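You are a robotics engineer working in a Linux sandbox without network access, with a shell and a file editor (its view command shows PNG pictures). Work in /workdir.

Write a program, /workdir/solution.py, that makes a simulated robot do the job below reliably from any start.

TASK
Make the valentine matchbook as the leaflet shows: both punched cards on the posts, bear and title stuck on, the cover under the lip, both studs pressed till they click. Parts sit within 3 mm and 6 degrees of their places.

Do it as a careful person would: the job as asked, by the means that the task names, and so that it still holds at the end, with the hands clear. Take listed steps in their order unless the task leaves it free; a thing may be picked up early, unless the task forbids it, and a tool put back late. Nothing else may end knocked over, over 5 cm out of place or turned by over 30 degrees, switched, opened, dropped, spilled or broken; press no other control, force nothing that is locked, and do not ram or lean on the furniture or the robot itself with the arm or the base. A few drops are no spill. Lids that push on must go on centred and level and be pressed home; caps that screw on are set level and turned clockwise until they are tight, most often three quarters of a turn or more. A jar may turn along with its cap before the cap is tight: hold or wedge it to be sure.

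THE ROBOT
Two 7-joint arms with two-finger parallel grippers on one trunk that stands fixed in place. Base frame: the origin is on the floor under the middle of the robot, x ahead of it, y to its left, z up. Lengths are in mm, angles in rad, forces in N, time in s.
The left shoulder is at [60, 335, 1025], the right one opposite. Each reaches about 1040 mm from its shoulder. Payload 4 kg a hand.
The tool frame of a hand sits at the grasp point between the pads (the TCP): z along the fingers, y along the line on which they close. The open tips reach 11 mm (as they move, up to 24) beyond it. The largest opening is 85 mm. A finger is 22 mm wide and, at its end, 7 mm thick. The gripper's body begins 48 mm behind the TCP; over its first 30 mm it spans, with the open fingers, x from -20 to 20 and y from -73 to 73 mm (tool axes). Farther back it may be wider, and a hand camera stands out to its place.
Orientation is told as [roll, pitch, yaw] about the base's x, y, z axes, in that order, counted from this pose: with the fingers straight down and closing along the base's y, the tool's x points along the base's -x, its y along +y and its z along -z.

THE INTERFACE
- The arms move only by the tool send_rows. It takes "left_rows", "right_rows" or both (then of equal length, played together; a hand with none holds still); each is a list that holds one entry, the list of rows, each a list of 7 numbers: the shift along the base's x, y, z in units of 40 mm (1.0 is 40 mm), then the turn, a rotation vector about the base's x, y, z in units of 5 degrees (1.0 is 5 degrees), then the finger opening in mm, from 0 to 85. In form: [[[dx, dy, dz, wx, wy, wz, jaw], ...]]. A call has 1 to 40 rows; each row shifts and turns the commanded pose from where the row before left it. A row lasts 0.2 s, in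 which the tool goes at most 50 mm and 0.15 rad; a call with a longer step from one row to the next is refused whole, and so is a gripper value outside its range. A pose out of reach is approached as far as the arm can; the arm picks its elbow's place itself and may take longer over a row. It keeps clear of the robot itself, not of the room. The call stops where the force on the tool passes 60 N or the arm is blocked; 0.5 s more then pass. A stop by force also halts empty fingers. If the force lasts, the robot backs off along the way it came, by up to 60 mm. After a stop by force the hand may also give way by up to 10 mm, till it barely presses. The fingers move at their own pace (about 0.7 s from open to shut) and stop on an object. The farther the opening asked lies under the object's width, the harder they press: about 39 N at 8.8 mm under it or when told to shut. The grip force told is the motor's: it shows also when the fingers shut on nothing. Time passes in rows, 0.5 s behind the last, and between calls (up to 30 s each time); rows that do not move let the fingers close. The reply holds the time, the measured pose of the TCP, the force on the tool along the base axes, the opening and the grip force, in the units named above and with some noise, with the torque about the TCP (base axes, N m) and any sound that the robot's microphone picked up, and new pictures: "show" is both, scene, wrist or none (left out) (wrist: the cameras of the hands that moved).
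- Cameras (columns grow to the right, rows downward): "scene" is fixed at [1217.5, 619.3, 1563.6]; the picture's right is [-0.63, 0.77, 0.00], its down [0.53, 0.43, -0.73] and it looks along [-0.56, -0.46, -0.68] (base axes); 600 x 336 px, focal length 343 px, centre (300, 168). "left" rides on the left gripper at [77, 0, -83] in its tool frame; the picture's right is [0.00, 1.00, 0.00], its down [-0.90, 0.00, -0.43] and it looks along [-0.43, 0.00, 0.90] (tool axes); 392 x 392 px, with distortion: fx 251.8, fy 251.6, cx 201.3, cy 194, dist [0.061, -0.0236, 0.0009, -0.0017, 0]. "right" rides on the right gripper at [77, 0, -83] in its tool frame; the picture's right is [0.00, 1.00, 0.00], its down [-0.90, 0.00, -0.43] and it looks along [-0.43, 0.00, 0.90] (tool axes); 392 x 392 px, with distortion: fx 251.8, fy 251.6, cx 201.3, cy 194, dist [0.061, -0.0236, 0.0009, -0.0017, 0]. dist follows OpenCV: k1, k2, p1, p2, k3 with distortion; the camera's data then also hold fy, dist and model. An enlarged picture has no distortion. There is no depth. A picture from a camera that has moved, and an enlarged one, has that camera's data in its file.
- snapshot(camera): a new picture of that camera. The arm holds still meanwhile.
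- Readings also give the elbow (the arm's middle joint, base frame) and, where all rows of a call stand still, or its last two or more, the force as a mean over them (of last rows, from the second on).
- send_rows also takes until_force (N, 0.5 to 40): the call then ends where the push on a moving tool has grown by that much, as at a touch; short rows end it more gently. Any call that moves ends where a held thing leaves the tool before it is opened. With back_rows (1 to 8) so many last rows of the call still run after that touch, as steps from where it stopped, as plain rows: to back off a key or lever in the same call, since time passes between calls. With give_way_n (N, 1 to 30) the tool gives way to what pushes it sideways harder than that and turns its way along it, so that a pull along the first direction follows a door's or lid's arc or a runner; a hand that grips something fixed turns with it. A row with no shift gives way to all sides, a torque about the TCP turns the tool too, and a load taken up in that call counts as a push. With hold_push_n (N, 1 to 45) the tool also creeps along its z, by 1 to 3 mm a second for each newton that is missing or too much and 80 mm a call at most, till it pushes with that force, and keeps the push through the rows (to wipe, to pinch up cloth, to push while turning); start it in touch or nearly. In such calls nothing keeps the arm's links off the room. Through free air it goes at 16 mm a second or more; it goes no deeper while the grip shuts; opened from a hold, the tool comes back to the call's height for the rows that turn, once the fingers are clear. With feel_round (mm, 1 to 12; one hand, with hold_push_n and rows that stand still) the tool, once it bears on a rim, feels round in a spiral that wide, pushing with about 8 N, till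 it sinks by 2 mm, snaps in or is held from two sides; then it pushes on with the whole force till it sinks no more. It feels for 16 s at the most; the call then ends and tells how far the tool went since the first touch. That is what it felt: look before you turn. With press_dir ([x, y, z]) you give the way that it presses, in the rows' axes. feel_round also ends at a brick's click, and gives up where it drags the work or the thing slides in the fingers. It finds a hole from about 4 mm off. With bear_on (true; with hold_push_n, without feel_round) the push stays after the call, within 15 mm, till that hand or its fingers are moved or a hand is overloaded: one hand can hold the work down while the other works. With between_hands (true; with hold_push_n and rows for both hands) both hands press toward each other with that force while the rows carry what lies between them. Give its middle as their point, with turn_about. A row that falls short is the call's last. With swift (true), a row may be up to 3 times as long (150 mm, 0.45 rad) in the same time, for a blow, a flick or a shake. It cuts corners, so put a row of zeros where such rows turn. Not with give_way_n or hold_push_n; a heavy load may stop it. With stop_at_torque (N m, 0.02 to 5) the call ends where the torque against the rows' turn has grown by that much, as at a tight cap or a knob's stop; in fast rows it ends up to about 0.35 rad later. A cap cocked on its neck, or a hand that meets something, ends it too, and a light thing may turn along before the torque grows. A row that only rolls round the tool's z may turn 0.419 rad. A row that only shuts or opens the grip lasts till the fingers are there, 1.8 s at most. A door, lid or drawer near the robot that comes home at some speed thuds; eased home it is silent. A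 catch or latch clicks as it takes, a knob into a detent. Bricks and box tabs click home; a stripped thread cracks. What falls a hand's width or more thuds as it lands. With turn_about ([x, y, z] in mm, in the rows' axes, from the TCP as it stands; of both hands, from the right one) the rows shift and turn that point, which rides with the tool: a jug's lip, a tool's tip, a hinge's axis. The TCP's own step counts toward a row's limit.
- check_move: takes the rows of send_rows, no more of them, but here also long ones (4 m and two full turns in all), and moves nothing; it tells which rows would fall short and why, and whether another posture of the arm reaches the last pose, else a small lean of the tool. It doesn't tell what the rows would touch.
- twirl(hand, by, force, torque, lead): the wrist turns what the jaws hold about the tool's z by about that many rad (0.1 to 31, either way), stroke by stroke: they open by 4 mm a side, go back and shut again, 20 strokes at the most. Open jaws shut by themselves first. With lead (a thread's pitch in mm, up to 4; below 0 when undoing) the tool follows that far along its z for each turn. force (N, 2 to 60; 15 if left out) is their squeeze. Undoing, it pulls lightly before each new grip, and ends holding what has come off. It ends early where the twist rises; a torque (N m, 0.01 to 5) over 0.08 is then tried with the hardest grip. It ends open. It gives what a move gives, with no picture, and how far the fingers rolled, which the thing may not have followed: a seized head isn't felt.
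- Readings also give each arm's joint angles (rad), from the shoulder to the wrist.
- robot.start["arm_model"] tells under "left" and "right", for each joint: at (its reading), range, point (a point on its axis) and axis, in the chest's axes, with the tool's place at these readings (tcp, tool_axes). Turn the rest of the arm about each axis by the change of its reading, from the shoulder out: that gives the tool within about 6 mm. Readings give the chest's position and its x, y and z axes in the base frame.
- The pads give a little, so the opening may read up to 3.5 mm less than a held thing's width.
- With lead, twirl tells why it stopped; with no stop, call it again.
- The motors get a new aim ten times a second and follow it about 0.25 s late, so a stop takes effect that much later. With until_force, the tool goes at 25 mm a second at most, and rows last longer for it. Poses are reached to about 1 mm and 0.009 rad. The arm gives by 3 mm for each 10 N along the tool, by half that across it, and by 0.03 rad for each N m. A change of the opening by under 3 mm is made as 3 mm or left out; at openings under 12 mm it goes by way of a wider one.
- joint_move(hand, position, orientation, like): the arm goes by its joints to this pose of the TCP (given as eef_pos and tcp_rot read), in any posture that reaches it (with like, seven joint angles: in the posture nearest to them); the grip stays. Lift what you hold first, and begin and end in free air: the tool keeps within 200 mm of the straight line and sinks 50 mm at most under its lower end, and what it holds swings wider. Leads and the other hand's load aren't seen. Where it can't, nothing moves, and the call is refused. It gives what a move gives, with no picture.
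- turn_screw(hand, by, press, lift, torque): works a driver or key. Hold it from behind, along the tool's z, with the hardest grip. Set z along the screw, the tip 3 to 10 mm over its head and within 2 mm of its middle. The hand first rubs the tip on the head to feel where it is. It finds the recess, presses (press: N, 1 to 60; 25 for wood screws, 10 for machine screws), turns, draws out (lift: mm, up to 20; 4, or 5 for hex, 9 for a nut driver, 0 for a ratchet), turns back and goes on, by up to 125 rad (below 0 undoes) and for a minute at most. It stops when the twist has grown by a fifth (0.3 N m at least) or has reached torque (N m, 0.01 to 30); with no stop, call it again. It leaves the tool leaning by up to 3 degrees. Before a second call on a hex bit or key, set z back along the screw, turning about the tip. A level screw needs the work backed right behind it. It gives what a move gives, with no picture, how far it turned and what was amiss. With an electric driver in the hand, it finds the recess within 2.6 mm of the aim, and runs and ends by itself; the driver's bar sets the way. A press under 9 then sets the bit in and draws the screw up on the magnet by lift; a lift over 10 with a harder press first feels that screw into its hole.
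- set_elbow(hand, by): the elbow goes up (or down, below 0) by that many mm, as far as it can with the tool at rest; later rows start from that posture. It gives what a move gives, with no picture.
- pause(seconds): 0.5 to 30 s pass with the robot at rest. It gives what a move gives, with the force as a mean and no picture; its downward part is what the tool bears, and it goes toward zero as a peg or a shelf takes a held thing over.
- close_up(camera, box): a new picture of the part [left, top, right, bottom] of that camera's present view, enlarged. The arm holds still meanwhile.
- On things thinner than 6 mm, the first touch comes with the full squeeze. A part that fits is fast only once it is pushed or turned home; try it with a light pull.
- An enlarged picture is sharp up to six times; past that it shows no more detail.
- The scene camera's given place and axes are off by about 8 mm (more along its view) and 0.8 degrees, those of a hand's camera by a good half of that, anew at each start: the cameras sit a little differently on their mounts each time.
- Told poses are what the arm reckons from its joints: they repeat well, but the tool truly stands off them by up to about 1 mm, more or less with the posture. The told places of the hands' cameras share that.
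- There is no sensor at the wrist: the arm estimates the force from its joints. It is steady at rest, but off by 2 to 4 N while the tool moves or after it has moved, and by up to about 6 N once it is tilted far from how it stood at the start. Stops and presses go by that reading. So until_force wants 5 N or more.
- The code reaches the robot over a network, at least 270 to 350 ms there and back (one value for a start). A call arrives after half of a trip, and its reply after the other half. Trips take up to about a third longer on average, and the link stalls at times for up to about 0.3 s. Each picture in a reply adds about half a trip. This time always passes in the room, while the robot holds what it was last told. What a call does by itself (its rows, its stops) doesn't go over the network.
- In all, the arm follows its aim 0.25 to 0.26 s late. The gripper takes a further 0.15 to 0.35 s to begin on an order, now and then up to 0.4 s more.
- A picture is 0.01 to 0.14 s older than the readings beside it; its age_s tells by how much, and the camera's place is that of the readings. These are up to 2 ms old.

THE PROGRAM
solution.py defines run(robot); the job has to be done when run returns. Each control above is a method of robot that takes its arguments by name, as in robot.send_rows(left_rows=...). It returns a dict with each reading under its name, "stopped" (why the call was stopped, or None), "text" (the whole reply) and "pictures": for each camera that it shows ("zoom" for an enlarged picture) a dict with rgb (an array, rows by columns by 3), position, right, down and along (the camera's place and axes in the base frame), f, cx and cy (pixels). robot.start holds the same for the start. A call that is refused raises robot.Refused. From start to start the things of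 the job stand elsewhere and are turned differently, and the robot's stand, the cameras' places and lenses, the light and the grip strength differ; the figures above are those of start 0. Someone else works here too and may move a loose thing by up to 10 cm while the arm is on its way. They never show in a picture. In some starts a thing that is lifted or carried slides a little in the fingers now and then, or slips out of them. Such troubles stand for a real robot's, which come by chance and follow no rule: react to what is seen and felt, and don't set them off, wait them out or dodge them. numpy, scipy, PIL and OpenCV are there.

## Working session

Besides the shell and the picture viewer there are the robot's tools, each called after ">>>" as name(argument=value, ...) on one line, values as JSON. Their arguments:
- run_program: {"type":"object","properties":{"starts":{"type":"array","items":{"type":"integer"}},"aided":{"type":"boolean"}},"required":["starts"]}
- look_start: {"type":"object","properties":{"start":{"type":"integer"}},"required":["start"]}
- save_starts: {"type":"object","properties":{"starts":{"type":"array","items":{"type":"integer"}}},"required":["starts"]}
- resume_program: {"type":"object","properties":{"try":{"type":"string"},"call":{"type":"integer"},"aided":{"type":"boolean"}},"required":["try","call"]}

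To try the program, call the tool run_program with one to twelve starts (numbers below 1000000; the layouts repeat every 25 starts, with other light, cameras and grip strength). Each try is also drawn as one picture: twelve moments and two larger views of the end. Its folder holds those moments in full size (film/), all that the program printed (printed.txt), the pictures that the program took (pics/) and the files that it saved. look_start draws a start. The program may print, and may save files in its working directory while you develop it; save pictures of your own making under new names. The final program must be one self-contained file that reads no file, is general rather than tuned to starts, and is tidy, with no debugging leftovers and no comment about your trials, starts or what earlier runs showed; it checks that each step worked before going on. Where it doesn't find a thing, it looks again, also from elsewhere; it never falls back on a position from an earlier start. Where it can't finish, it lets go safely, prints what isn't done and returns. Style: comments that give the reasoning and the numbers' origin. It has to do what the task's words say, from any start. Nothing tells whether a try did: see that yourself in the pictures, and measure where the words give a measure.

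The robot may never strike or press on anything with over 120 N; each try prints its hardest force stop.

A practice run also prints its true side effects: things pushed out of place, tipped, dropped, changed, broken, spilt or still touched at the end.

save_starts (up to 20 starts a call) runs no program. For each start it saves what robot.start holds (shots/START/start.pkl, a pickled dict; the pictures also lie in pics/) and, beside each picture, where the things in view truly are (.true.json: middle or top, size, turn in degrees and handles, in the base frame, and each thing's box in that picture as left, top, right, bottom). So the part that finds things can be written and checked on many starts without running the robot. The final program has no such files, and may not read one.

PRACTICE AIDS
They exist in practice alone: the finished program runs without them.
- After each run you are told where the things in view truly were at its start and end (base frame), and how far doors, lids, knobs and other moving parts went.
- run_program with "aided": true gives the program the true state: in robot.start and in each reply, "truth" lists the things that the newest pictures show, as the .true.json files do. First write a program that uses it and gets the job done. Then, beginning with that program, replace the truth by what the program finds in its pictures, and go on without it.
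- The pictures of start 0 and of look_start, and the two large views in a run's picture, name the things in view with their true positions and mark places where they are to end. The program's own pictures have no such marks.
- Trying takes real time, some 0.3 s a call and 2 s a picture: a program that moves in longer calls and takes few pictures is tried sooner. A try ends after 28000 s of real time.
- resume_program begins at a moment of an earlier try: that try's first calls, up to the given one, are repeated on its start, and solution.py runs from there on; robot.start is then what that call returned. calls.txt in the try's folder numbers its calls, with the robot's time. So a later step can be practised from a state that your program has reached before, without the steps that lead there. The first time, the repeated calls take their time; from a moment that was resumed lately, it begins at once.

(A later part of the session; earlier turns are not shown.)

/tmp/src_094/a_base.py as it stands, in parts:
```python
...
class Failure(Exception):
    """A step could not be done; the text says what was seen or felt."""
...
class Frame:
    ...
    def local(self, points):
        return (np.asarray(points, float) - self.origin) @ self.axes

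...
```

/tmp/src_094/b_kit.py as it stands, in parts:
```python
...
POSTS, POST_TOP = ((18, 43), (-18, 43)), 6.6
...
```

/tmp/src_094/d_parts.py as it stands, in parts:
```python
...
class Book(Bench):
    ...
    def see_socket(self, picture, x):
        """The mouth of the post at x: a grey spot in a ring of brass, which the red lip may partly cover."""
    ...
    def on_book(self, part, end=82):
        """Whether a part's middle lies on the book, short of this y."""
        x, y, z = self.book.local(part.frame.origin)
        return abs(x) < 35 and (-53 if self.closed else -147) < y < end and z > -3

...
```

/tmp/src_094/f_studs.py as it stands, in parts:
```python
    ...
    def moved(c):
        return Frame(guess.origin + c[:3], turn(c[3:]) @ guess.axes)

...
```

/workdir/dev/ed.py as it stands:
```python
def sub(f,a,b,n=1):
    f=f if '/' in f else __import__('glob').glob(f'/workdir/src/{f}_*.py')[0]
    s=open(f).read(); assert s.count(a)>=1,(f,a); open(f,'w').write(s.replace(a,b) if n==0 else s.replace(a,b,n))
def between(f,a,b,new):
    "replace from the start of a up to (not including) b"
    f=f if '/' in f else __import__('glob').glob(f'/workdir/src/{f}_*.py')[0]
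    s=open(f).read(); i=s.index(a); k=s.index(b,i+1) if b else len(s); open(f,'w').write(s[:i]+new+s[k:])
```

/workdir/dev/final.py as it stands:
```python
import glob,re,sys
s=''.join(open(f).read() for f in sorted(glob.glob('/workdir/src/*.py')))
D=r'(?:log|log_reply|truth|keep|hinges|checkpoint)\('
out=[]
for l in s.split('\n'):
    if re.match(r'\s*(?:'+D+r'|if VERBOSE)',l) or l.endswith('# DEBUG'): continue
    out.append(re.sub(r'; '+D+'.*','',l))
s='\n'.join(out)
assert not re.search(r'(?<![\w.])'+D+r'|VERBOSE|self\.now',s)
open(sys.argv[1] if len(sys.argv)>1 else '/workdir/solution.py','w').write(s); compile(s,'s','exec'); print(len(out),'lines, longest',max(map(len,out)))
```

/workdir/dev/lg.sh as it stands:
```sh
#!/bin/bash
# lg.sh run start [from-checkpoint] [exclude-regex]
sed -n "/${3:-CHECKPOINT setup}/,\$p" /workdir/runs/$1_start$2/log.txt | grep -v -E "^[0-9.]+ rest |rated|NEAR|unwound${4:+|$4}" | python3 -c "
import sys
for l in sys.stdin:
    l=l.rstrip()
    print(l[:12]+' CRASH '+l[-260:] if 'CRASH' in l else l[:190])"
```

```bash
cd /workdir; grep -E "mount|felt" runs/095_start167/log.txt | cut -c1-150; dev/lg.sh 095 167 "CHECKPOINT parked"
```

```text
35.1 mount [0.91, -3.67, -7.56, 0.01, 0.35, 0.23] <[639.62, -30.81, 769.14] y-0.12 t0.0> rms 0.17
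49.1 felt <[639.62, -30.81, 769.14] y-0.12 t0.0> 768.54 [-2.1, -2.0, 6.2]
50.5 mount [0.89, -3.84, -6.99, 0.01, 0.35, 0.22] <[639.68, -30.73, 768.54] y-0.11 t0.0> rms 0.17
78.7 mount [-5.46, -1.78, 1.09, 0.24, -0.37, 0.2] <[639.13, -30.52, 769.86] y-0.15 t0.0> rms 0.14
91.9 felt <[639.13, -30.52, 769.86] y-0.15 t0.0> 769.20 [-3.5, -4.5, 7.5]
93.4 mount [-5.45, -1.96, 1.74, 0.24, -0.37, 0.2] <[639.25, -30.56, 769.21] y-0.15 t0.0> rms 0.14
328.3 CHECKPOINT parked
344.1 card <[-0.05, 0.09, 0.14] y-0.05 t0.3> [-0.21, 0.18, -0.05] 1.00
344.1 locate blue card <[34.91, 184.59, 1.39] y-2.06 t0.2> 0.97
351.4 seized 58.00 19.00
351.4 gripped left [0.0, -10.0, 0.0] 3.80 58.00 19.00 [0.02, -0.25, 0.59] [1.0, -3.1, 1.9]
355.7 card <[-0.35, 0.15, 0.12] y-0.14 t1.0> [0.16, 0.94, -0.14] 0.86
360.0 book <[0.18, 0.07, -0.45] y-0.07 t0.0> 60
360.0 socket [18.3, 46.1, 6.6] 0.03
360.0 socket [-17.9, 42.4, 6.6] 0.07
360.0 card <[-0.15, -0.33, 0.05] y0.00 t0.5> [0.03, -0.53, 0.0] 0.55
366.9 above [-0.68, 43.47, 9.03]
369.0 card <[0.18, 0.12, -0.0] y0.10 t1.5> [1.45, -0.08, 0.1] 0.56
369.0 holes [0.43, 43.14, 7.1]
373.0 card <[0.37, -0.04, 0.42] y0.04 t1.2> [1.07, 0.56, 0.04] 0.77
377.2 book <[0.4, 1.41, -0.36] y-0.04 t0.0> 61
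377.2 socket [18.5, 45.2, 6.6] 0.03
377.2 socket [-17.8, 41.5, 6.6] 0.06
377.2 card <[-0.06, 0.24, 0.06] y0.10 t0.7> [0.04, -0.67, 0.1] 0.57
384.2 above [-0.78, 43.07, 9.05]
386.2 card <[-0.12, -0.02, 0.01] y-0.04 t1.7> [1.75, -0.01, -0.04] 0.56
386.2 holes [-0.32, 42.79, 7.25]
390.2 card <[-0.04, 0.27, 0.37] y-0.05 t0.9> [0.82, 0.43, -0.05] 0.82
394.4 book <[0.1, 1.85, -0.38] y-0.15 t0.0> 69
394.4 socket [18.6, 45.0, 6.6] 0.03
394.4 socket [-17.8, 41.3, 6.6] 0.05
394.4 card <[-0.03, -0.53, 0.03] y-0.09 t0.3> [0.03, -0.29, -0.09] 0.55
401.5 above [0.38, 42.98, 7.98]
403.5 card <[0.34, 0.16, 0.01] y0.12 t1.6> [1.6, -0.11, 0.12] 0.56
403.5 holes [0.66, 43.31, 7.37]
407.5 card <[-0.18, 0.23, 0.07] y0.07 t1.0> [0.99, 0.29, 0.07] 0.81
411.4 book <[0.07, 1.94, -0.16] y0.04 t0.0> 66
411.4 socket [18.6, 45.4, 6.6] 0.03
411.4 socket [-17.8, 41.8, 6.6] 0.05
411.4 card <[0.1, -0.14, 0.06] y0.07 t0.5> [0.04, -0.46, 0.07] 0.57
418.6 above [-0.05, 42.77, 8.3]
420.6 card <[0.14, 0.05, 0.0] y0.04 t1.7> [1.65, 0.01, 0.04] 0.56
420.6 holes [0.18, 42.95, 7.47]
424.7 card <[-0.0, 0.19, 0.55] y-0.07 t1.1> [0.88, 0.58, -0.08] 0.79
428.9 book <[-0.01, 2.57, -0.32] y-0.07 t0.0> 70
428.9 socket [18.6, 44.6, 6.6] 0.02
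428.9 socket [-17.9, 40.9, 6.6] 0.04
428.9 card <[0.08, -0.43, 0.03] y-0.11 t0.2> [0.03, -0.19, -0.11] 0.57
435.8 above [-0.34, 43.33, 8.75]
437.9 card <[-0.21, 0.13, -0.01] y0.03 t1.4> [1.44, 0.04, 0.03] 0.57
437.9 holes [0.12, 43.28, 7.2]
441.8 card <[0.0, 0.47, 0.32] y0.08 t1.2> [1.12, 0.37, 0.08] 0.77
445.8 book <[0.02, 2.2, -0.27] y0.09 t0.0> 67
445.8 socket [17.7, 41.7, 6.6] 0.03
445.8 socket [-17.8, 41.7, 6.6] 0.04
445.8 card <[0.48, -0.17, 0.03] y0.03 t0.4> [0.02, -0.41, 0.03] 0.61
452.8 above [0.22, 43.27, 9.18]
454.8 card <[-0.23, 0.07, -0.05] y0.06 t1.0> [0.86, 0.48, 0.06] 0.60
454.8 holes [-0.05, 43.49, 5.23]
459.4 book <[-0.42, 0.87, -0.15] y-0.07 t0.0> 113
459.4 card <[-0.28, 0.3, -0.13] y0.24 t0.3> [0.11, 0.25, 0.24] 0.87
459.4 misplaced blue card <[-0.28, 0.3, -0.13] y0.24 t0.3>
459.4 CHECKPOINT blue
473.2 card <[0.07, 0.11, -0.24] y-0.03 t0.8> [-0.74, -0.1, -0.03] 1.00
473.2 locate pink card <[35.5, -245.02, 1.23] y1.98 t0.4> 0.96
480.8 seized 58.00 18.70
480.8 gripped right [0.0, -10.0, 0.0] 3.80 58.00 18.70 [0.38, 0.04, 0.37] [0.6, -0.1, 0.9]
485.4 card <[0.32, -0.02, 0.72] y0.15 t0.7> [-0.13, -0.69, 0.15] 0.75
489.6 book <[-0.47, 0.79, -0.6] y0.01 t0.0> 64
489.6 socket [17.7, 44.0, 6.6] 0.03
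489.6 socket [-17.8, 43.8, 6.6] 0.06
489.6 card <[-0.14, 0.13, -0.01] y-0.11 t0.0> [-0.0, 0.03, -0.11] 0.48
496.6 above [0.45, 42.72, 9.24]
498.6 card <[-0.05, -0.01, -0.02] y-0.05 t0.2> [0.16, 0.02, -0.05] 0.52
498.6 holes [0.24, 42.92, 4.13]
503.2 book <[-0.66, 1.75, -0.36] y0.00 t0.0> 113
503.2 card <[-0.0, -0.0, -0.21] y0.15 t0.3> [-0.29, 0.12, 0.15] 0.56
503.2 misplaced pink card <[-0.0, -0.0, -0.21] y0.15 t0.3>
503.2 CHECKPOINT pink
```

```bash
cd /workdir && ls src dev && grep -n "def find_posts" -A70 src/d_parts.py && grep -n "def see_socket" -A75 src/*.py
```

```text
dev:
base.py
bench.py
build.sh
dbg.py
drop.py
e1.py
e10.py
e11.py
e12.py
e13.py
e14.py
e2.py
e3.py
e4.py
e5.py
e6.py
e7.py
e8.py
e9.py
ed.py
final.py
hh.py
last.sh
lay.py
leaf34.png
lg.sh
mc_stud.py
mont.py
off.py
pt.py
sm.sh
stitch.py
t_ends.py
t_hole.py
t_hunt.py
t_insp.py
t_lane.py
t_posts.py
t_socket.py
t_spine.py
t_stud.py
util.py

src:
a_base.py
b_kit.py
c_job.py
d_parts.py
e_folds.py
f_studs.py
g_main.py
81:    def find_posts(self, picture):
82-        """The wrap's ends may be out of view, so only the posts tell its place along y. Glare may spoil one of them."""
83-        self.fit_book(picture)
84-        shifts = []
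85-        for x, y in POSTS:
86-            with suppress(Failure):
87-                shifts.append(self.book.local(self.see_socket(picture, x).origin) - (x, y, POST_TOP))
88-        shifts = [shift for shift in shifts if abs(shift[0]) < 1.5]     # along x the wrap's sides are right to 0.5 mm
89-        if not shifts:
90-            raise Failure("the posts are not where they should be")
91-        self.book = self.book.moved(np.mean(shifts, 0))
92-
93-    def on_book(self, part, end=82):
94-        """Whether a part's middle lies on the book, short of this y."""
95-        x, y, z = self.book.local(part.frame.origin)
96-        return abs(x) < 35 and (-53 if self.closed else -147) < y < end and z > -3
97-
98-    def bear_on(self, spot, force, step=1.0):
99-        """The left hand comes down on a spot of the book and stays there."""
100-        pose = posed(CORNER, self.book.axes @ PRESSER, self.book(spot))
101-        self.travel(self.left, raised(pose, 15), jaw=0, height=25)
102-        self.left.lower(pose, 8, 2)
103-        if not self.left.press(force, step, depth=16):
104-            raise Failure("the left hand does not get a hold on the book")
105-
106-    def hold_book(self, part=None):
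107-        """On the shut cover, between the posts, or beside a part that lies there."""
108-        x, y, _ = self.book.local(part.frame.origin) if part else (0, 0, 0)
109-        beside = (x - 24 if x > -4 else x + 24, y + 20, 2.4)
110-        self.bear_on((0, 15, COVER_TOP) if self.closed else (0, 46, 2.4) if y < 5 else beside, 6, step=2)
111-
112-    def lift_left(self):
113-        """Take the left hand off the book without dragging it."""
114-        self.left.ease()
115-        self.left.shift(12 * UP, speed=3, rest=0)
116-        self.left.shift(self.book.axes @ vec(-20, 35, 25))
117-
118-
119-class Fetching(Book):
120-    """Finding a flat part and taking it, on its bed or wherever it has come to lie."""
121-
122-    def look_down(self, arm, point, distance):
123-        """With the camera straight above, a thing's place in the picture does not depend on its height."""
124-        toward = bearing(arm.shoulder - point)
125-        self.make_way(arm)
126-        self.travel(arm, self.viewpoint(arm, point, toward, distance, 25, toward, aside=25), jaw=85)
127-
128-    def rests(self, part, frame):
129-        """The ways in which a part can rest here: as low as the ground allows, tipped over an edge or just beside it."""
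130-        frame = frame.level()
131-        points, plane = self.board.local(frame(part.area)), np.column_stack([np.ones(len(part.area)), part.area[:, :2]])
132-        rises = [heights(grown(self.things(part), doubt, 0), points) + part.outline.thickness - points[:, 2] for doubt in (0, -3)]
133-        solutions = [linprog([1, *weight], -plane, -rise, bounds=(None, None)).x
134-                     for rise in rises for weight in ((0, 0), (3, 0), (-3, 0), (0, 3), (0, -3))]
135-        for z, along_x, along_y in dict.fromkeys(tuple(solution.round(3)) for solution in solutions):
136-            yield frame.moved(z * UP, np.degrees(np.arctan([along_y, -along_x, 0])))
137-
138-    def look_closely(self, part, guess):
139-        """Whether the part lies within 16 mm of a guess. If so, its frame is brought up to date."""
140-        arm = self.right
141-        self.look_down(arm, guess.origin, 170)
142-        picture = arm.zoom(guess(part.outline.corners), margin=25)
143-        frame, likeness = part.hunt(picture, guess, (16, 16), range(-15, 16, 3), 1)
144-        frame, score = max((part.see(picture, rest) for rest in self.rests(part, frame)), key=lambda seen: seen[1])
145-        log("found", part.name, frame.seen_from(self.board), rotvec(frame.level().axes.T @ frame.axes), likeness, score); keep("found", picture, frame=frame)
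146-        truth(arm.robot, part.name.split()[0] + " p", "padded " + part.name, cam=arm.side)
147-        if likeness > 0.5 and score > 0.6:
148-            part.frame, part.face, part.lost = frame, part.face or (picture, frame), False
149-        return not part.lost
150-
151-    def find_part(self, part):
src/d_parts.py:68:    def see_socket(self, picture, x):
src/d_parts.py-69-        """The mouth of the post at x: a grey spot in a ring of brass, which the red lip may partly cover."""
src/d_parts.py-70-        def contrast(flat, mouth, *_):
src/d_parts.py-71-            ring = widened(mouth, 7) - mouth
src/d_parts.py-72-            return cv2.matchTemplate(flat, ring / ring.sum() - mouth / mouth.sum(), cv2.TM_CCORR)
src/d_parts.py-73-
src/d_parts.py-74-        image = np.clip(picture.yellowness() + self.closed * picture.redness(), 0, 0.2)
src/d_parts.py-75-        socket, score = sweep(picture, image, self.book.moved((x, 43, POST_TOP)), (7, 7), SOCKET, [0], 0.1, contrast)
src/d_parts.py-76-        log("socket", self.book.local(socket.origin), score)
src/d_parts.py-77-        if score < (0.09 if self.closed else 0.02):     # a mouth gives 0.12 or more in the lip, 0.03 or more in the open
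src/d_parts.py-78-            raise Failure("a post's mouth is not to be seen")
src/d_parts.py-79-        return socket
src/d_parts.py-80-
src/d_parts.py-81-    def find_posts(self, picture):
src/d_parts.py-82-        """The wrap's ends may be out of view, so only the posts tell its place along y. Glare may spoil one of them."""
src/d_parts.py-83-        self.fit_book(picture)
src/d_parts.py-84-        shifts = []
src/d_parts.py-85-        for x, y in POSTS:
src/d_parts.py-86-            with suppress(Failure):
src/d_parts.py-87-                shifts.append(self.book.local(self.see_socket(picture, x).origin) - (x, y, POST_TOP))
src/d_parts.py-88-        shifts = [shift for shift in shifts if abs(shift[0]) < 1.5]     # along x the wrap's sides are right to 0.5 mm
src/d_parts.py-89-        if not shifts:
src/d_parts.py-90-            raise Failure("the posts are not where they should be")
src/d_parts.py-91-        self.book = self.book.moved(np.mean(shifts, 0))
src/d_parts.py-92-
src/d_parts.py-93-    def on_book(self, part, end=82):
src/d_parts.py-94-        """Whether a part's middle lies on the book, short of this y."""
src/d_parts.py-95-        x, y, z = self.book.local(part.frame.origin)
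src/d_parts.py-96-        return abs(x) < 35 and (-53 if self.closed else -147) < y < end and z > -3
src/d_parts.py-97-
src/d_parts.py-98-    def bear_on(self, spot, force, step=1.0):
src/d_parts.py-99-        """The left hand comes down on a spot of the book and stays there."""
src/d_parts.py-100-        pose = posed(CORNER, self.book.axes @ PRESSER, self.book(spot))
src/d_parts.py-101-        self.travel(self.left, raised(pose, 15), jaw=0, height=25)
src/d_parts.py-102-        self.left.lower(pose, 8, 2)
src/d_parts.py-103-        if not self.left.press(force, step, depth=16):
src/d_parts.py-104-            raise Failure("the left hand does not get a hold on the book")
src/d_parts.py-105-
src/d_parts.py-106-    def hold_book(self, part=None):
src/d_parts.py-107-        """On the shut cover, between the posts, or beside a part that lies there."""
src/d_parts.py-108-        x, y, _ = self.book.local(part.frame.origin) if part else (0, 0, 0)
src/d_parts.py-109-        beside = (x - 24 if x > -4 else x + 24, y + 20, 2.4)
src/d_parts.py-110-        self.bear_on((0, 15, COVER_TOP) if self.closed else (0, 46, 2.4) if y < 5 else beside, 6, step=2)
src/d_parts.py-111-
src/d_parts.py-112-    def lift_left(self):
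src/d_parts.py-113-        """Take the left hand off the book without dragging it."""
src/d_parts.py-114-        self.left.ease()
src/d_parts.py-115-        self.left.shift(12 * UP, speed=3, rest=0)
src/d_parts.py-116-        self.left.shift(self.book.axes @ vec(-20, 35, 25))
src/d_parts.py-117-
src/d_parts.py-118-
src/d_parts.py-119-class Fetching(Book):
src/d_parts.py-120-    """Finding a flat part and taking it, on its bed or wherever it has come to lie."""
src/d_parts.py-121-
src/d_parts.py-122-    def look_down(self, arm, point, distance):
src/d_parts.py-123-        """With the camera straight above, a thing's place in the picture does not depend on its height."""
src/d_parts.py-124-        toward = bearing(arm.shoulder - point)
src/d_parts.py-125-        self.make_way(arm)
src/d_parts.py-126-        self.travel(arm, self.viewpoint(arm, point, toward, distance, 25, toward, aside=25), jaw=85)
src/d_parts.py-127-
src/d_parts.py-128-    def rests(self, part, frame):
src/d_parts.py-129-        """The ways in which a part can rest here: as low as the ground allows, tipped over an edge or just beside it."""
src/d_parts.py-130-        frame = frame.level()
src/d_parts.py-131-        points, plane = self.board.local(frame(part.area)), np.column_stack([np.ones(len(part.area)), part.area[:, :2]])
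src/d_parts.py-132-        rises = [heights(grown(self.things(part), doubt, 0), points) + part.outline.thickness - points[:, 2] for doubt in (0, -3)]
src/d_parts.py-133-        solutions = [linprog([1, *weight], -plane, -rise, bounds=(None, None)).x
src/d_parts.py-134-                     for rise in rises for weight in ((0, 0), (3, 0), (-3, 0), (0, 3), (0, -3))]
src/d_parts.py-135-        for z, along_x, along_y in dict.fromkeys(tuple(solution.round(3)) for solution in solutions):
src/d_parts.py-136-            yield frame.moved(z * UP, np.degrees(np.arctan([along_y, -along_x, 0])))
src/d_parts.py-137-
src/d_parts.py-138-    def look_closely(self, part, guess):
src/d_parts.py-139-        """Whether the part lies within 16 mm of a guess. If so, its frame is brought up to date."""
src/d_parts.py-140-        arm = self.right
src/d_parts.py-141-        self.look_down(arm, guess.origin, 170)
src/d_parts.py-142-        picture = arm.zoom(guess(part.outline.corners), margin=25)
src/d_parts.py-143-        frame, likeness = part.hunt(picture, guess, (16, 16), range(-15, 16, 3), 1)
```

```bash
cd /workdir && grep -n "see_socket\|find_posts" src/*.py && sed -n 1,80p src/d_parts.py && cat dev/t_posts.py && cat dev/build.sh && cat dev/e14.py && cat dev/ed.py
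```

```text
src/d_parts.py:68:    def see_socket(self, picture, x):
src/d_parts.py:81:    def find_posts(self, picture):
src/d_parts.py:87:                shifts.append(self.book.local(self.see_socket(picture, x).origin) - (x, y, POST_TOP))
src/d_parts.py:323:            self.find_posts(picture)
src/f_studs.py:376:            socket = self.see_socket(picture, x)


# ---------------------------------------------------------------- cards and stickers

PITCH = 4.5     # a card is threaded holes first: at this slope they reach the bottom with the finger tips


class Book(Bench):
    """Keeping track of the book, which lies loose and creeps when it is touched, and of what lies about."""

    def __init__(self, robot):
        super().__init__(robot)
        self.closed = False
        self.parts = [Card("blue card", CARD, bed=(35, 185), place=(0, 2, 1.2)),
                      Card("pink card", CARD, bed=(35, -245), place=(0, 2, 2.4)),
                      Sticker("bear", BEAR, bed=(-60, 168), place=(0, -7.5, 4.8), hold=-8, pin=17,
                              route=[(-60, 118), (0, 118)]),
                      Title("title", TITLE, bed=(-60, -265), place=(0, -35, 9), hold=0, pin=3, route=[(-12, -265)])]

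    def set_up(self):
        super().set_up()
        for part in self.parts:
            part.frame = self.board.moved(part.bed)

    def things(self, but=None):
        """Boxes for all that a part may lie on or a finger run into, in the board's frame."""
        body, top = (CLOSED, COVER_TOP) if self.closed else (WRAP, 0)
        half, post_top = (7, STUD_TOP) if self.closed else (3, POST_TOP)
        shapes = [self.book(body.corners + top * UP)]
        shapes += [self.book([(x - half, y - half, post_top), (x + half, y + half, post_top)]) for x, y in POSTS]
        shapes += [part.frame(part.outline.corners) for part in self.parts if part is not but]
        return ROOM[:2] + FIXTURES + [bounds(self.board.local(points)) for points in shapes]

    def move_book(self, frame):
        self.book = Frame(vec(*frame.origin[:2], self.book.origin[2]), frame.level().axes)

    def fit_book(self, picture):
        outline, frame, reach, along = WRAP, self.book, 6, 5
        if self.closed:                     # its cover may be skewed, so the red lip alone tells the place along y
            frame = fit(picture, picture.redness(), raised(self.book, COVER_TOP), LIP, 4)[0]
            outline, reach, along = CLOSED, 2.5, 0.01
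        frame, agree = fit(picture, picture.red(), frame, outline, reach, vec(5, along, 0.2, 0.05, 0.05, 3))
        log("book", frame.seen_from(self.board), agree.sum())
        if agree.sum() < 25:
            raise Failure("the wrap is no longer where it was")
        self.move_book(frame)

    def measure_book(self, arm):
        """From where the hand stands. Gives the picture."""
        picture = arm.zoom(self.book((CLOSED if self.closed else WRAP).corners), margin=20)
        self.fit_book(picture)
        return picture

    def look_at_book(self):
        """Find the book within 10 cm of where it was, in a view that no hand hides."""
        arm = self.right
        self.make_way(arm)
        self.travel(arm, self.viewpoint(arm, self.book(0, 0 if self.closed else -30, 0), -90, 270, 25, -90, aside=25), jaw=85)
        picture = arm.snapshot()
        image, outline, height = (picture.redness(), LIP, COVER_TOP) if self.closed else (picture.red(), WRAP, 0)
        frame, score = search(picture, image, raised(self.book, height), (100, 100), outline, range(-21, 22, 3))
        log("book coarse", frame.seen_from(self.board), score)
        if score > 0.55:                    # else a fallen part spoils its shape, and its edges have to tell
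            self.move_book(frame)
        truth(arm.robot, "wrap", cam="right")
        return self.measure_book(arm)

    def see_socket(self, picture, x):
        """The mouth of the post at x: a grey spot in a ring of brass, which the red lip may partly cover."""
        def contrast(flat, mouth, *_):
            ring = widened(mouth, 7) - mouth
            return cv2.matchTemplate(flat, ring / ring.sum() - mouth / mouth.sum(), cv2.TM_CCORR)

        image = np.clip(picture.yellowness() + self.closed * picture.redness(), 0, 0.2)
        socket, score = sweep(picture, image, self.book.moved((x, 43, POST_TOP)), (7, 7), SOCKET, [0], 0.1, contrast)
        log("socket", self.book.local(socket.origin), score)
        if score < (0.09 if self.closed else 0.02):     # a mouth gives 0.12 or more in the lip, 0.03 or more in the open
            raise Failure("a post's mouth is not to be seen")
        return socket

exec(open('/workdir/dev/bench.py').read())
d='/workdir/runs/091_start157'; j=job_at(d,456); a=j.right
for n,dy in ((250,0),(263,-2.9),(263,12),(285,-3),(285,12),(250,-12),(250,-20),(250,10),(250,20),(250,30)):
    p=load(f'{d}/pics/{n}_zoom',a.mount,a.bias,a.skew); j.book=j.board.moved((-.5,dy,0)); print('--',n,dy)
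    try: j.find_posts(p); log('ok',j.book.seen_from(j.board))
    except Failure as e: print(e)
#!/bin/bash
# build.sh [experiment] [run checkpoint-or-time]: the latter two embed a saved state and print the call to resume from
cd /workdir; cat src/*.py dev/dbg.py ${1:-dev/e1.py} > solution.py
if [ -n "$2" ]; then python3 - "$2" "$3" <<'P'
import sys,glob,base64
d=glob.glob(f'/workdir/runs/{sys.argv[1]}')[0]
f=sorted(glob.glob(f'{d}/s*{sys.argv[2]}*.st'))[-1]; t=float(f.split('/s')[-1].split('_')[0])
open('/workdir/solution.py','a').write(f'\nSTATE={base64.b64encode(open(f,"rb").read())!r}\n')
print(f,''.join(l for l in open(d+'/calls.txt') if f" {t} " in l)[:400])
P
fi
python3 -m py_compile solution.py; true
def prepare(j):
    steps=Matchbook.steps
    Matchbook.steps=lambda j:steps(j)[:5]
def job(robot):
    if 'STATE' in globals():
        st=state(); j=restore(robot,Matchbook,st)
        if st['name']=='trouble':
            j.resume=NAMES.index(short(j.now))
            if not j.left.busy: j.look_at_book()
        else: j.resume=NAMES.index(st['name'])+1
    else:
        j=Matchbook(robot); _T[0]=j.shared
    if 'prepare' in globals(): prepare(j)
    j.make()
def sub(f,a,b,n=1):
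    f=f if '/' in f else __import__('glob').glob(f'/workdir/src/{f}_*.py')[0]
    s=open(f).read(); assert s.count(a)>=1,(f,a); open(f,'w').write(s.replace(a,b) if n==0 else s.replace(a,b,n))
def between(f,a,b,new):
    "replace from the start of a up to (not including) b"
    f=f if '/' in f else __import__('glob').glob(f'/workdir/src/{f}_*.py')[0]
    s=open(f).read(); i=s.index(a); k=s.index(b,i+1) if b else len(s); open(f,'w').write(s[:i]+new+s[k:])
```

```bash
cd /workdir && sed -n 150,460p src/d_parts.py
```

```text
    def find_part(self, part):
        """Look where it last lay; else over the board and the table round it, then closely at the likeliest spots."""
        if self.look_closely(part, part.frame):
            return
        spots = []
        for y in (200, 60, -90, -240):
            around = self.board.moved((-10, y, -2))
            self.look_down(self.right, around.origin, 280)
            picture = self.right.snapshot(); keep("tile", picture)
            spots.append(part.hunt(picture, around, (130, 100), part.yaws, 2))
        log("spotted", part.name, *[v for f, s in spots for v in (self.board.local(f.origin)[:2].round(), s)])
        if part.face is None:               # its shape alone does not tell it from another part
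            spots = [spot for spot in spots
                     if not any(near(spot[0].origin, other.frame.origin) for other in self.parts if other is not part)]
        for frame, _ in sorted(spots, key=lambda spot: -spot[1])[:3]:
            with self.guarded():
                if self.look_closely(part, frame):
                    return
        raise Failure(f"the {part.name} is nowhere to be seen")

    def choose_grip(self, part, frame, grips, end, spin=0):
        """The first grip (arm, point, axes, width, opening, depth) that has room at the part and can bring it to `end`.

        The fingers close across the part's x, or across its y if the grip is spun by a quarter turn.
        """
        boxes, spun, width = grown(self.things(part), 1.5, 0), turn(spin * UP), 2 * part.half[int(spin != 0)]
        arms = [(self.right, -90)] + [(self.left, 90)] * isinstance(part, Card)
        for depth, spare, (y, lean), (arm, toward) in itertools.product((part.depth, part.least_depth), (12, 5), grips, arms):
            point, axes, opening = spun @ vec(0, y, 0), spun @ orient(-90, lean, toward), width + spare
            start, goal = (pinch(f(point), f.axes @ axes, width, depth) for f in (frame, end))
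            if (all(self.free(arm, raised(start, up), jaw, boxes, 0.3) for up, jaw in ((0, width), (0, opening), (25, opening)))
                    and all(self.free(arm, raised(goal, up), opening) for up in (0, 25))):
                return arm, point, axes, width, opening, depth
        return None

    def pick(self, part, arm, point, axes, width, opening, depth):
        """Pinch a part by its edges and lift it. Gives its frame in the tool's."""
        def pose():
            return pinch(part.frame(point), part.frame.axes @ axes, width, depth)

        part.lost = True                    # until it is seen in its place
        part.misses += 1
        self.make_way(arm)
        self.travel(arm, raised(pose(), 25), jaw=opening)
        picture = arm.zoom(part.frame(part.outline.corners), margin=12)
        frame, score = part.see(picture, part.frame)
        log("locate", part.name, frame.seen_from(self.board), score)
        if score < 0.55:
            raise Failure(f"the {part.name} is not where it was")
        part.frame = frame
        arm.lower(pose(), 8, 3, 0)
        if depth < part.depth:              # there is ground under its edges, and the finger tips have to scrape it
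            arm.press(3, step=0.7, depth=7)
            log("scraped", arm.tool.origin - pose().origin, arm.aim.origin - pose().origin, arm.reading("ft_force"), arm.lean_and_yaw(axes))
            arm.shift((tip(width) - tip(opening)) * UP, speed=2, rest=0)
        arm.seize(width, width - 3, width - 6)          # gently, lest a card buckle
        log("gripped", arm.side, point, depth, arm.reading("grip_width"), arm.reading("grasp_force"), arm.tool.origin - pose().origin, arm.reading("ft_force"))
        held = part.frame.seen_from(arm.tool)
        if isinstance(part, Sticker) and self.on_book(part, end=55):    # its glue may have taken there
            self.hold_book(part)
            arm.shift(10 * UP, speed=1)
            log("peeled", arm.reading("ft_force"), arm.tool.origin - pose().origin)
            self.lift_left()
        else:
            arm.shift(10 * UP, speed=5)
        part.misses = 0
        return held

    def plan_slide(self, part, end):
        """A shift after which a card lies flat and can be pinched: off a slope, or part way over an edge."""
        boxes, start = self.things(part), part.frame
        level = self.board.local(start.origin)[2] - part.outline.thickness
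        if start.axes[2, 2] < 0.99:         # it leans by over 8 degrees
            foot = Frame(start.origin + 28 * heading(bearing(start.axes[:, 2])), start.axes)
            return next(self.rests(part, foot)).origin - start.origin
        middle = np.array([10 * heading(a) for a in range(0, 360, 45)])
        for angle, distance in itertools.product(sorted(range(-180, 180, 15), key=abs), range(8, 150, 4)):
            way = heading(self.book.yaw - 90 + angle)
            steps = distance - 6, *np.linspace(0, distance, 6)[1:]
            short, *path = [Frame(start.origin + step * way, start.axes) for step in steps]
            if (heights(boxes, self.board.local(path[-1](middle))).min() > level - 2
                    and all(heights(boxes, self.board.local(frame(part.area[::3]))).max() < level + 1 for frame in path)
                    and self.choose_grip(part, short, part.grips()[:9], end)):
                return distance * way
        raise Failure(f"no hand can take the {part.name} as it lies")

    def slide(self, part, shift):
        """Drag a card by the finger tips, set behind its middle so that they stay over firm ground."""
        arm, jaw, way = self.right, 28, shift / np.linalg.norm(shift)
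        spot = vec(*-(way @ part.frame.axes)[:2] * (part.half - 20), 0)
        pose = posed(vec(-11, 0, tip(jaw)), self.board.axes @ orient(-90, 45, -90), part.frame(spot))
        on_book = self.on_book(part, end=5)
        part.lost = True
        self.make_way(arm)
        self.travel(arm, raised(pose, 25), jaw=jaw)
        if on_book:
            self.hold_book()
        arm.lower(pose, 10, 5)
        arm.press(3, step=1, depth=12)
        arm.shift(1.25 * shift + 5 * way, speed=5)      # it creeps under the fingers by a fifth of the way, and they give
        log("slid", self.board.local(part.frame.origin + shift), arm.reading("ft_force"))
        arm.shift(20 * UP, speed=4)
        if on_book:
            self.lift_left()
            self.look_at_book()

    @staticmethod
    def carry(arm, held, stops):
        arm.go(*[carrying(held, stop) for stop in stops])

    def return_to_bed(self, part, grip):
        arm, held = grip[0], self.pick(part, *grip)
        part.frame = self.board.moved(part.bed)
        self.travel(arm, carrying(held, raised(part.frame, 12)), height=15)
        arm.lower(carrying(held, part.frame), 5, 0)
        arm.release(arm.reading("grip_width") + 12)
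        arm.shift(25 * UP, speed=4)

    def take(self, part, end):
        """Get hold of a part so that it can be brought to `end`. Gives the arm and the part's frame in the tool's.

        If it lies badly, any grip will do to put it back on its bed. A card can be slid, too; a sticker clings.
        """
        upright, bed = [(y, lean) for lean in (0, 20, -20) for y in part.spots], self.board.moved(part.bed)
        for _ in range(4):
            if part.lost:
                self.find_part(part)
            direct = self.choose_grip(part, part.frame, part.grips(), end)
            grips = list(filter(None, [direct, *(self.choose_grip(part, part.frame, upright, bed, spin) for spin in part.spins)]))
            if grips:
                grip = grips[part.misses % len(grips)]      # after a miss, another kind of grip
                if grip is direct:
                    return grip[0], self.pick(part, *grip)
                self.return_to_bed(part, grip)
            elif isinstance(part, Card):
                self.slide(part, self.plan_slide(part, end))
        raise Failure(f"the {part.name} cannot be brought to where a hand can take it")


class Placing(Fetching):
    """Putting the flat parts on the book."""

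    def misplacement(self, part):
        """How far a part lies off its place, as a share of what is allowed."""
        error = part.frame.seen_from(self.book.moved(part.place))
        log("misplaced", part.name, error)
        return max(np.linalg.norm(error.origin) / 3, np.linalg.norm(rotvec(error.axes)) / 6)

    def thread_card(self, part):
        def place(height, back=0.0):
            """The card with its holes' upper rims at this height over the posts' feet."""
            return self.book.moved((0, 43 - back, height), (-PITCH, 0, 0)).moved((0, -41, 0))

        def look():
            return arm.zoom(self.book([(x, y, 4) for x in (-35, 35) for y in (15, 82)]), margin=5)

        def card():
            return held.carried_by(arm.tool)

        if part.lost:
            self.find_part(part)
            if self.misplacement(part) < 0.7:   # it has fallen over the posts just right; on top of them it would lie 3 mm higher
                self.check_card(self.right, part)
                return
        arm, held = self.take(part, place(POST_TOP))
        for _ in range(6):
            # High up the card hides the wrap, and its edges show against the dark mat.
            self.travel(arm, carrying(held, place(45)), height=25)
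            held = part.follow(arm.zoom(card()(CARD.corners)), card(), vec(1, 5, 2, 4, 2, 1), 5)[0].seen_from(arm.tool)
            # Just short of the posts, one picture holds both them and the holes.
            arm.lower(carrying(held, place(POST_TOP + 3, back=14)), 6, 0)
            picture = look()
            self.find_posts(picture)
            held = part.follow(picture, card(), vec(2, 3, 0.05, 0.05, 0.5, 1))[0].seen_from(arm.tool)
            arm.shift(5 * UP, rest=0)       # had it sagged in the fingers, its edge would push the posts away
            arm.lower(carrying(held, place(POST_TOP + 2)), 6, 3, 1.5, 0)
            log("above", self.book.local(card()(0, 41, 0)))
            arm.shift(-4.5 * UP, speed=1)
            holes = self.book.local(part.follow(look(), card(), vec(2, 0.1, 0.05, 5, 0.5, 1))[0](0, 41, 0))
            log("holes", holes)
            if holes[2] < POST_TOP - 0.7:
                break
            arm.shift(10 * UP, speed=3)
        else:
            raise Failure(f"the {part.name} does not go onto the posts")
        arm.release(part.width + 7)
        arm.shift(25 * UP, speed=8)
        self.check_card(arm, part)

    def check_card(self, arm, part):
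        picture = arm.zoom(self.book([(x, y, 0) for x in (-35, 35) for y in (-46, 82)]), margin=5)
        self.fit_book(picture)
        part.frame, score = part.follow(picture, self.book.moved(part.place), vec(2, 3, 0.3, 1, 0.3, 2))
        if score < 0.3 or self.misplacement(part) > 1:
            raise Failure(f"the {part.name} lies off its place")
        part.frame, part.lost = self.book.moved(part.place), False

    def spine_lean(self):
        """By how much the shut cover overhangs its place; each millimetre is 8 degrees of the spine."""
        picture, cover = self.look_at_book(), raised(self.book, COVER_TOP)
        seen, rays, _ = trace(picture, picture.rgb[..., 2], cover, CLOSED, 4.5)     # it is bluer than plinth and mat
        overhangs = misfit(picture.eye, cover, CLOSED, seen, rays, 1)[CLOSED.normals[seen, 1] < 0]
        log("skew", np.median(overhangs), len(overhangs))
        return np.median(overhangs) if len(overhangs) >= 5 else 0.0

    def square_spine(self):
        """The left hand holds the book by a stud. The right fingers lean into the spine by as much as it will spring back."""
        arm, along = self.right, self.book.axes[:, 1]
        start = posed(vec(11, 0, tip(0)), self.book.axes @ orient(-90, 12, 90), self.book(-18, -58, 1.5))
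        self.travel(arm, raised(start, 20), jaw=0)
        self.bear_on((-18, 43, STUD_TOP), 6)
        arm.lower(start, 8, 3, 0)
        log("bears", self.book.local(self.left.tool(CORNER)), self.left.reading("ft_force"), self.book.local(arm.tool(11, 0, tip(0))), arm.reading("ft_force")); hinges(self.left.robot, "bears")
        arm.shift(8 * along, speed=1, rest=2)           # to the spine's foot, and 1.5 mm more for the arm's give
        log("pushed", self.book.local(self.left.tool(CORNER)), self.left.reading("ft_force"), self.book.local(arm.tool(11, 0, tip(0))), arm.reading("ft_force")); hinges(self.left.robot, "pushed")
        arm.shift(-6 * along, speed=2, rest=0)
        arm.shift(20 * UP)
        self.lift_left()

    def hand_over(self, part):
        """A sticker's glue clings to fingers, so the left hand pins it down before the right one opens.

        The glue takes at a touch. The shut book's spine bears the press like a column and gives way from about 5 N on.
        """
        left, right, unloaded = self.left, self.right, self.left.support
        left.press(4, step=1)
        log("pinned", unloaded, self.book.local(left.tool(CORNER)), left.reading("ft_force"), right.reading("ft_force"))
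        spot = left.tool.origin
        right.release(part.width + 7)
        right.shift(-1.5 * UP, speed=1)     # the open fingers keep the book down, should the sticker cling to the left ones
        for _ in range(4):
            if left.support - unloaded < (2.5 if self.closed else 6):
                left.steer(spot, 1)
        log("pressed", self.book.local(left.tool(CORNER)), left.reading("ft_force"))
        self.lift_left()
        right.shift(self.book.axes @ vec(0, -10, 25), speed=5)

    def stick(self, part):
        def place():
            return self.book.moved(part.place)

        def see(guess):
            frame, score = part.see(arm.zoom(place()(part.outline.corners), margin=20), guess)
            if score < 0.6:
                raise Failure(f"the {part.name} is not over its place")
            return frame

        def pin(x, y, z):
            return posed(CORNER, self.book.axes @ PRESSER, place()(x, part.pin + y, z))

        arm, gap = self.right, 1.6          # the finger tips reach 1.2 mm under the sticker
        self.look_at_book()
        if part.lost:
            self.find_part(part)
        if self.misplacement(part) < 0.8:   # it has fallen just right
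            self.rest(arm)
            self.bear_on(part.place + (0, part.pin, 0), 3)
            self.lift_left()
        else:
            held = self.take(part, place())[1]
            from_bed = np.linalg.norm(self.board.local(part.frame.origin) - part.bed) < 15
            stops = [self.board.moved((x, y, 0)) for x, y in part.route] * int(from_bed) + [place()]
            level = place().origin[2] + 10
            self.carry(arm, held, [raised(frame, level - frame.origin[2]) for frame in [part.frame] + stops])
            self.measure_book(arm)
            self.travel(self.left, pin(-20, 40, 30), jaw=0)
            held = see(held.carried_by(arm.tool)).seen_from(arm.tool)
            arm.lower(carrying(held, place()), 8, 4, gap)
            log("lowered", place().local(held.carried_by(arm.tool).origin), arm.reading("ft_force"))
            self.left.lower(pin(0, 0, gap), 12, 2)
            self.hand_over(part)
        for _ in range(2):                  # a square book reads up to 1.3 mm, as the lip's folds are not exact either
            if not self.closed or self.spine_lean() < 1.8:
                break
            self.square_spine()
        self.look_at_book()
        part.frame, part.lost = see(place()), False
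        if self.misplacement(part) > 1:     # pulling it off again would spoil the book
            print(f"not done: the {part.name} has stuck a little off its place")
```

```bash
cd /workdir && sed -n 365,385p src/f_studs.py && python3 - <<'P'
import sys; sys.path.insert(0,'dev')
from ed import *
sub('d','''"""The mouth of the post at x: a grey spot in a ring of brass, which the red lip may partly cover."""''',
 '''"""The mouth of the post at x, and how clear it is: a grey spot in a ring of brass, which the red lip may partly cover."""''')
sub('d','''            raise Failure("a post's mouth is not to be seen")
        return socket
''','''            raise Failure("a post's mouth is not to be seen")
        return socket, score
''')
between('d','''        shifts = []
        for x, y in POSTS:''','''    def on_book(''','''        sightings = []
        for x, y in POSTS:
            with suppress(Failure):
                socket, score = self.see_socket(picture, x)
                sightings.append((score, self.book.local(socket.origin) - (x, y, POST_TOP)))
        sightings = [seen for seen in sightings if abs(seen[1][0]) < 1.5]   # along x the wrap's sides are right to 0.5 mm
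        if not sightings:
            raise Failure("the posts are not where they should be")
        clearest = max(sightings, key=lambda seen: seen[0])[1]
        self.book = self.book.moved(np.mean([shift for _, shift in sightings if np.linalg.norm(shift - clearest) < 1.5], 0))

''')
sub('f','socket = self.see_socket(picture, x)','socket = self.see_socket(picture, x)[0]')
P
grep -h "socket" runs/094_start*/printed.txt | head -5; ls runs | tail -15
```

```text
        def point():
            return socket.local(held.carried_by(arm.tool)(0, 0, -PIN))

        if len(self.parked) + len(self.fastened) < 2:       # one has fallen, and may lie in the way
            self.gather_studs(2 - len(self.fastened))
        arm, axes = self.right, self.book.axes @ orient(-90, OVERHEAD, -90)
        stud = self.parked.pop(min(self.parked))
        held = self.pick_stud(arm, stud, pinch(stud.origin, axes, 14, 4.5))
        drift = np.zeros(3)                 # by how much the point went astray when it missed
        for _ in range(3):
            picture, held = self.peer(arm, held, axes, self.book(x, 43, LIP_TOP + SAG - 4))
            socket = self.see_socket(picture, x)
            lip = np.nanmedian(picture.sample(picture.redness(), plane_grid(self.book.moved((x, 37, LIP_TOP)), 4, 2, 1)))
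            log("lip check", lip)
            if lip < 0.1:
                raise Failure("the red lip does not lie over the post and the cover")
            snaps = self.shared["snaps"]
            arm.lower(pin_at(held, axes, socket(-drift)), SAG + 3, SAG + 1, 4, 2.5)
            log("over socket", point())
            arm.press(5, depth=16)
            log("entered", point(), arm.reading("ft_force"))
093_start163
093_start164
094_start165
094_start166
094_start167
094_start168
094_start169
094_start170
094_start171
094_start172
094_start173
094_start174
094_start175
094_start176
095_start167
```

```bash
cd /workdir && grep -h "socket\|holes\|above" runs/095_start167/printed.txt | head -70; python3 dev/final.py && cp solution.py /tmp/final_096.py && wc -l solution.py
```

```text
1849 lines, longest 130
1848 solution.py
```

```bash
cd /workdir && ls runs/095_start167 | head -30; head -c 1500 runs/095_start167/printed.txt; cat dev/lg.sh
```

```text
calls.txt
film
film.png
k0104.0_found.pkl
k0107.3_found.pkl
k0112.4_found.pkl
k0115.7_found.pkl
k0161.1_peer.pkl
log.txt
pics
printed.txt
s0099.3_setup.st
s0115.7_parts.st
s0328.3_parked.st
s0459.4_blue.st
s0503.2_pink.st
solution.py
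#!/bin/bash
# lg.sh run start [from-checkpoint] [exclude-regex]
sed -n "/${3:-CHECKPOINT setup}/,\$p" /workdir/runs/$1_start$2/log.txt | grep -v -E "^[0-9.]+ rest |rated|NEAR|unwound${4:+|$4}" | python3 -c "
import sys
for l in sys.stdin:
    l=l.rstrip()
    print(l[:12]+' CRASH '+l[-260:] if 'CRASH' in l else l[:190])"
```

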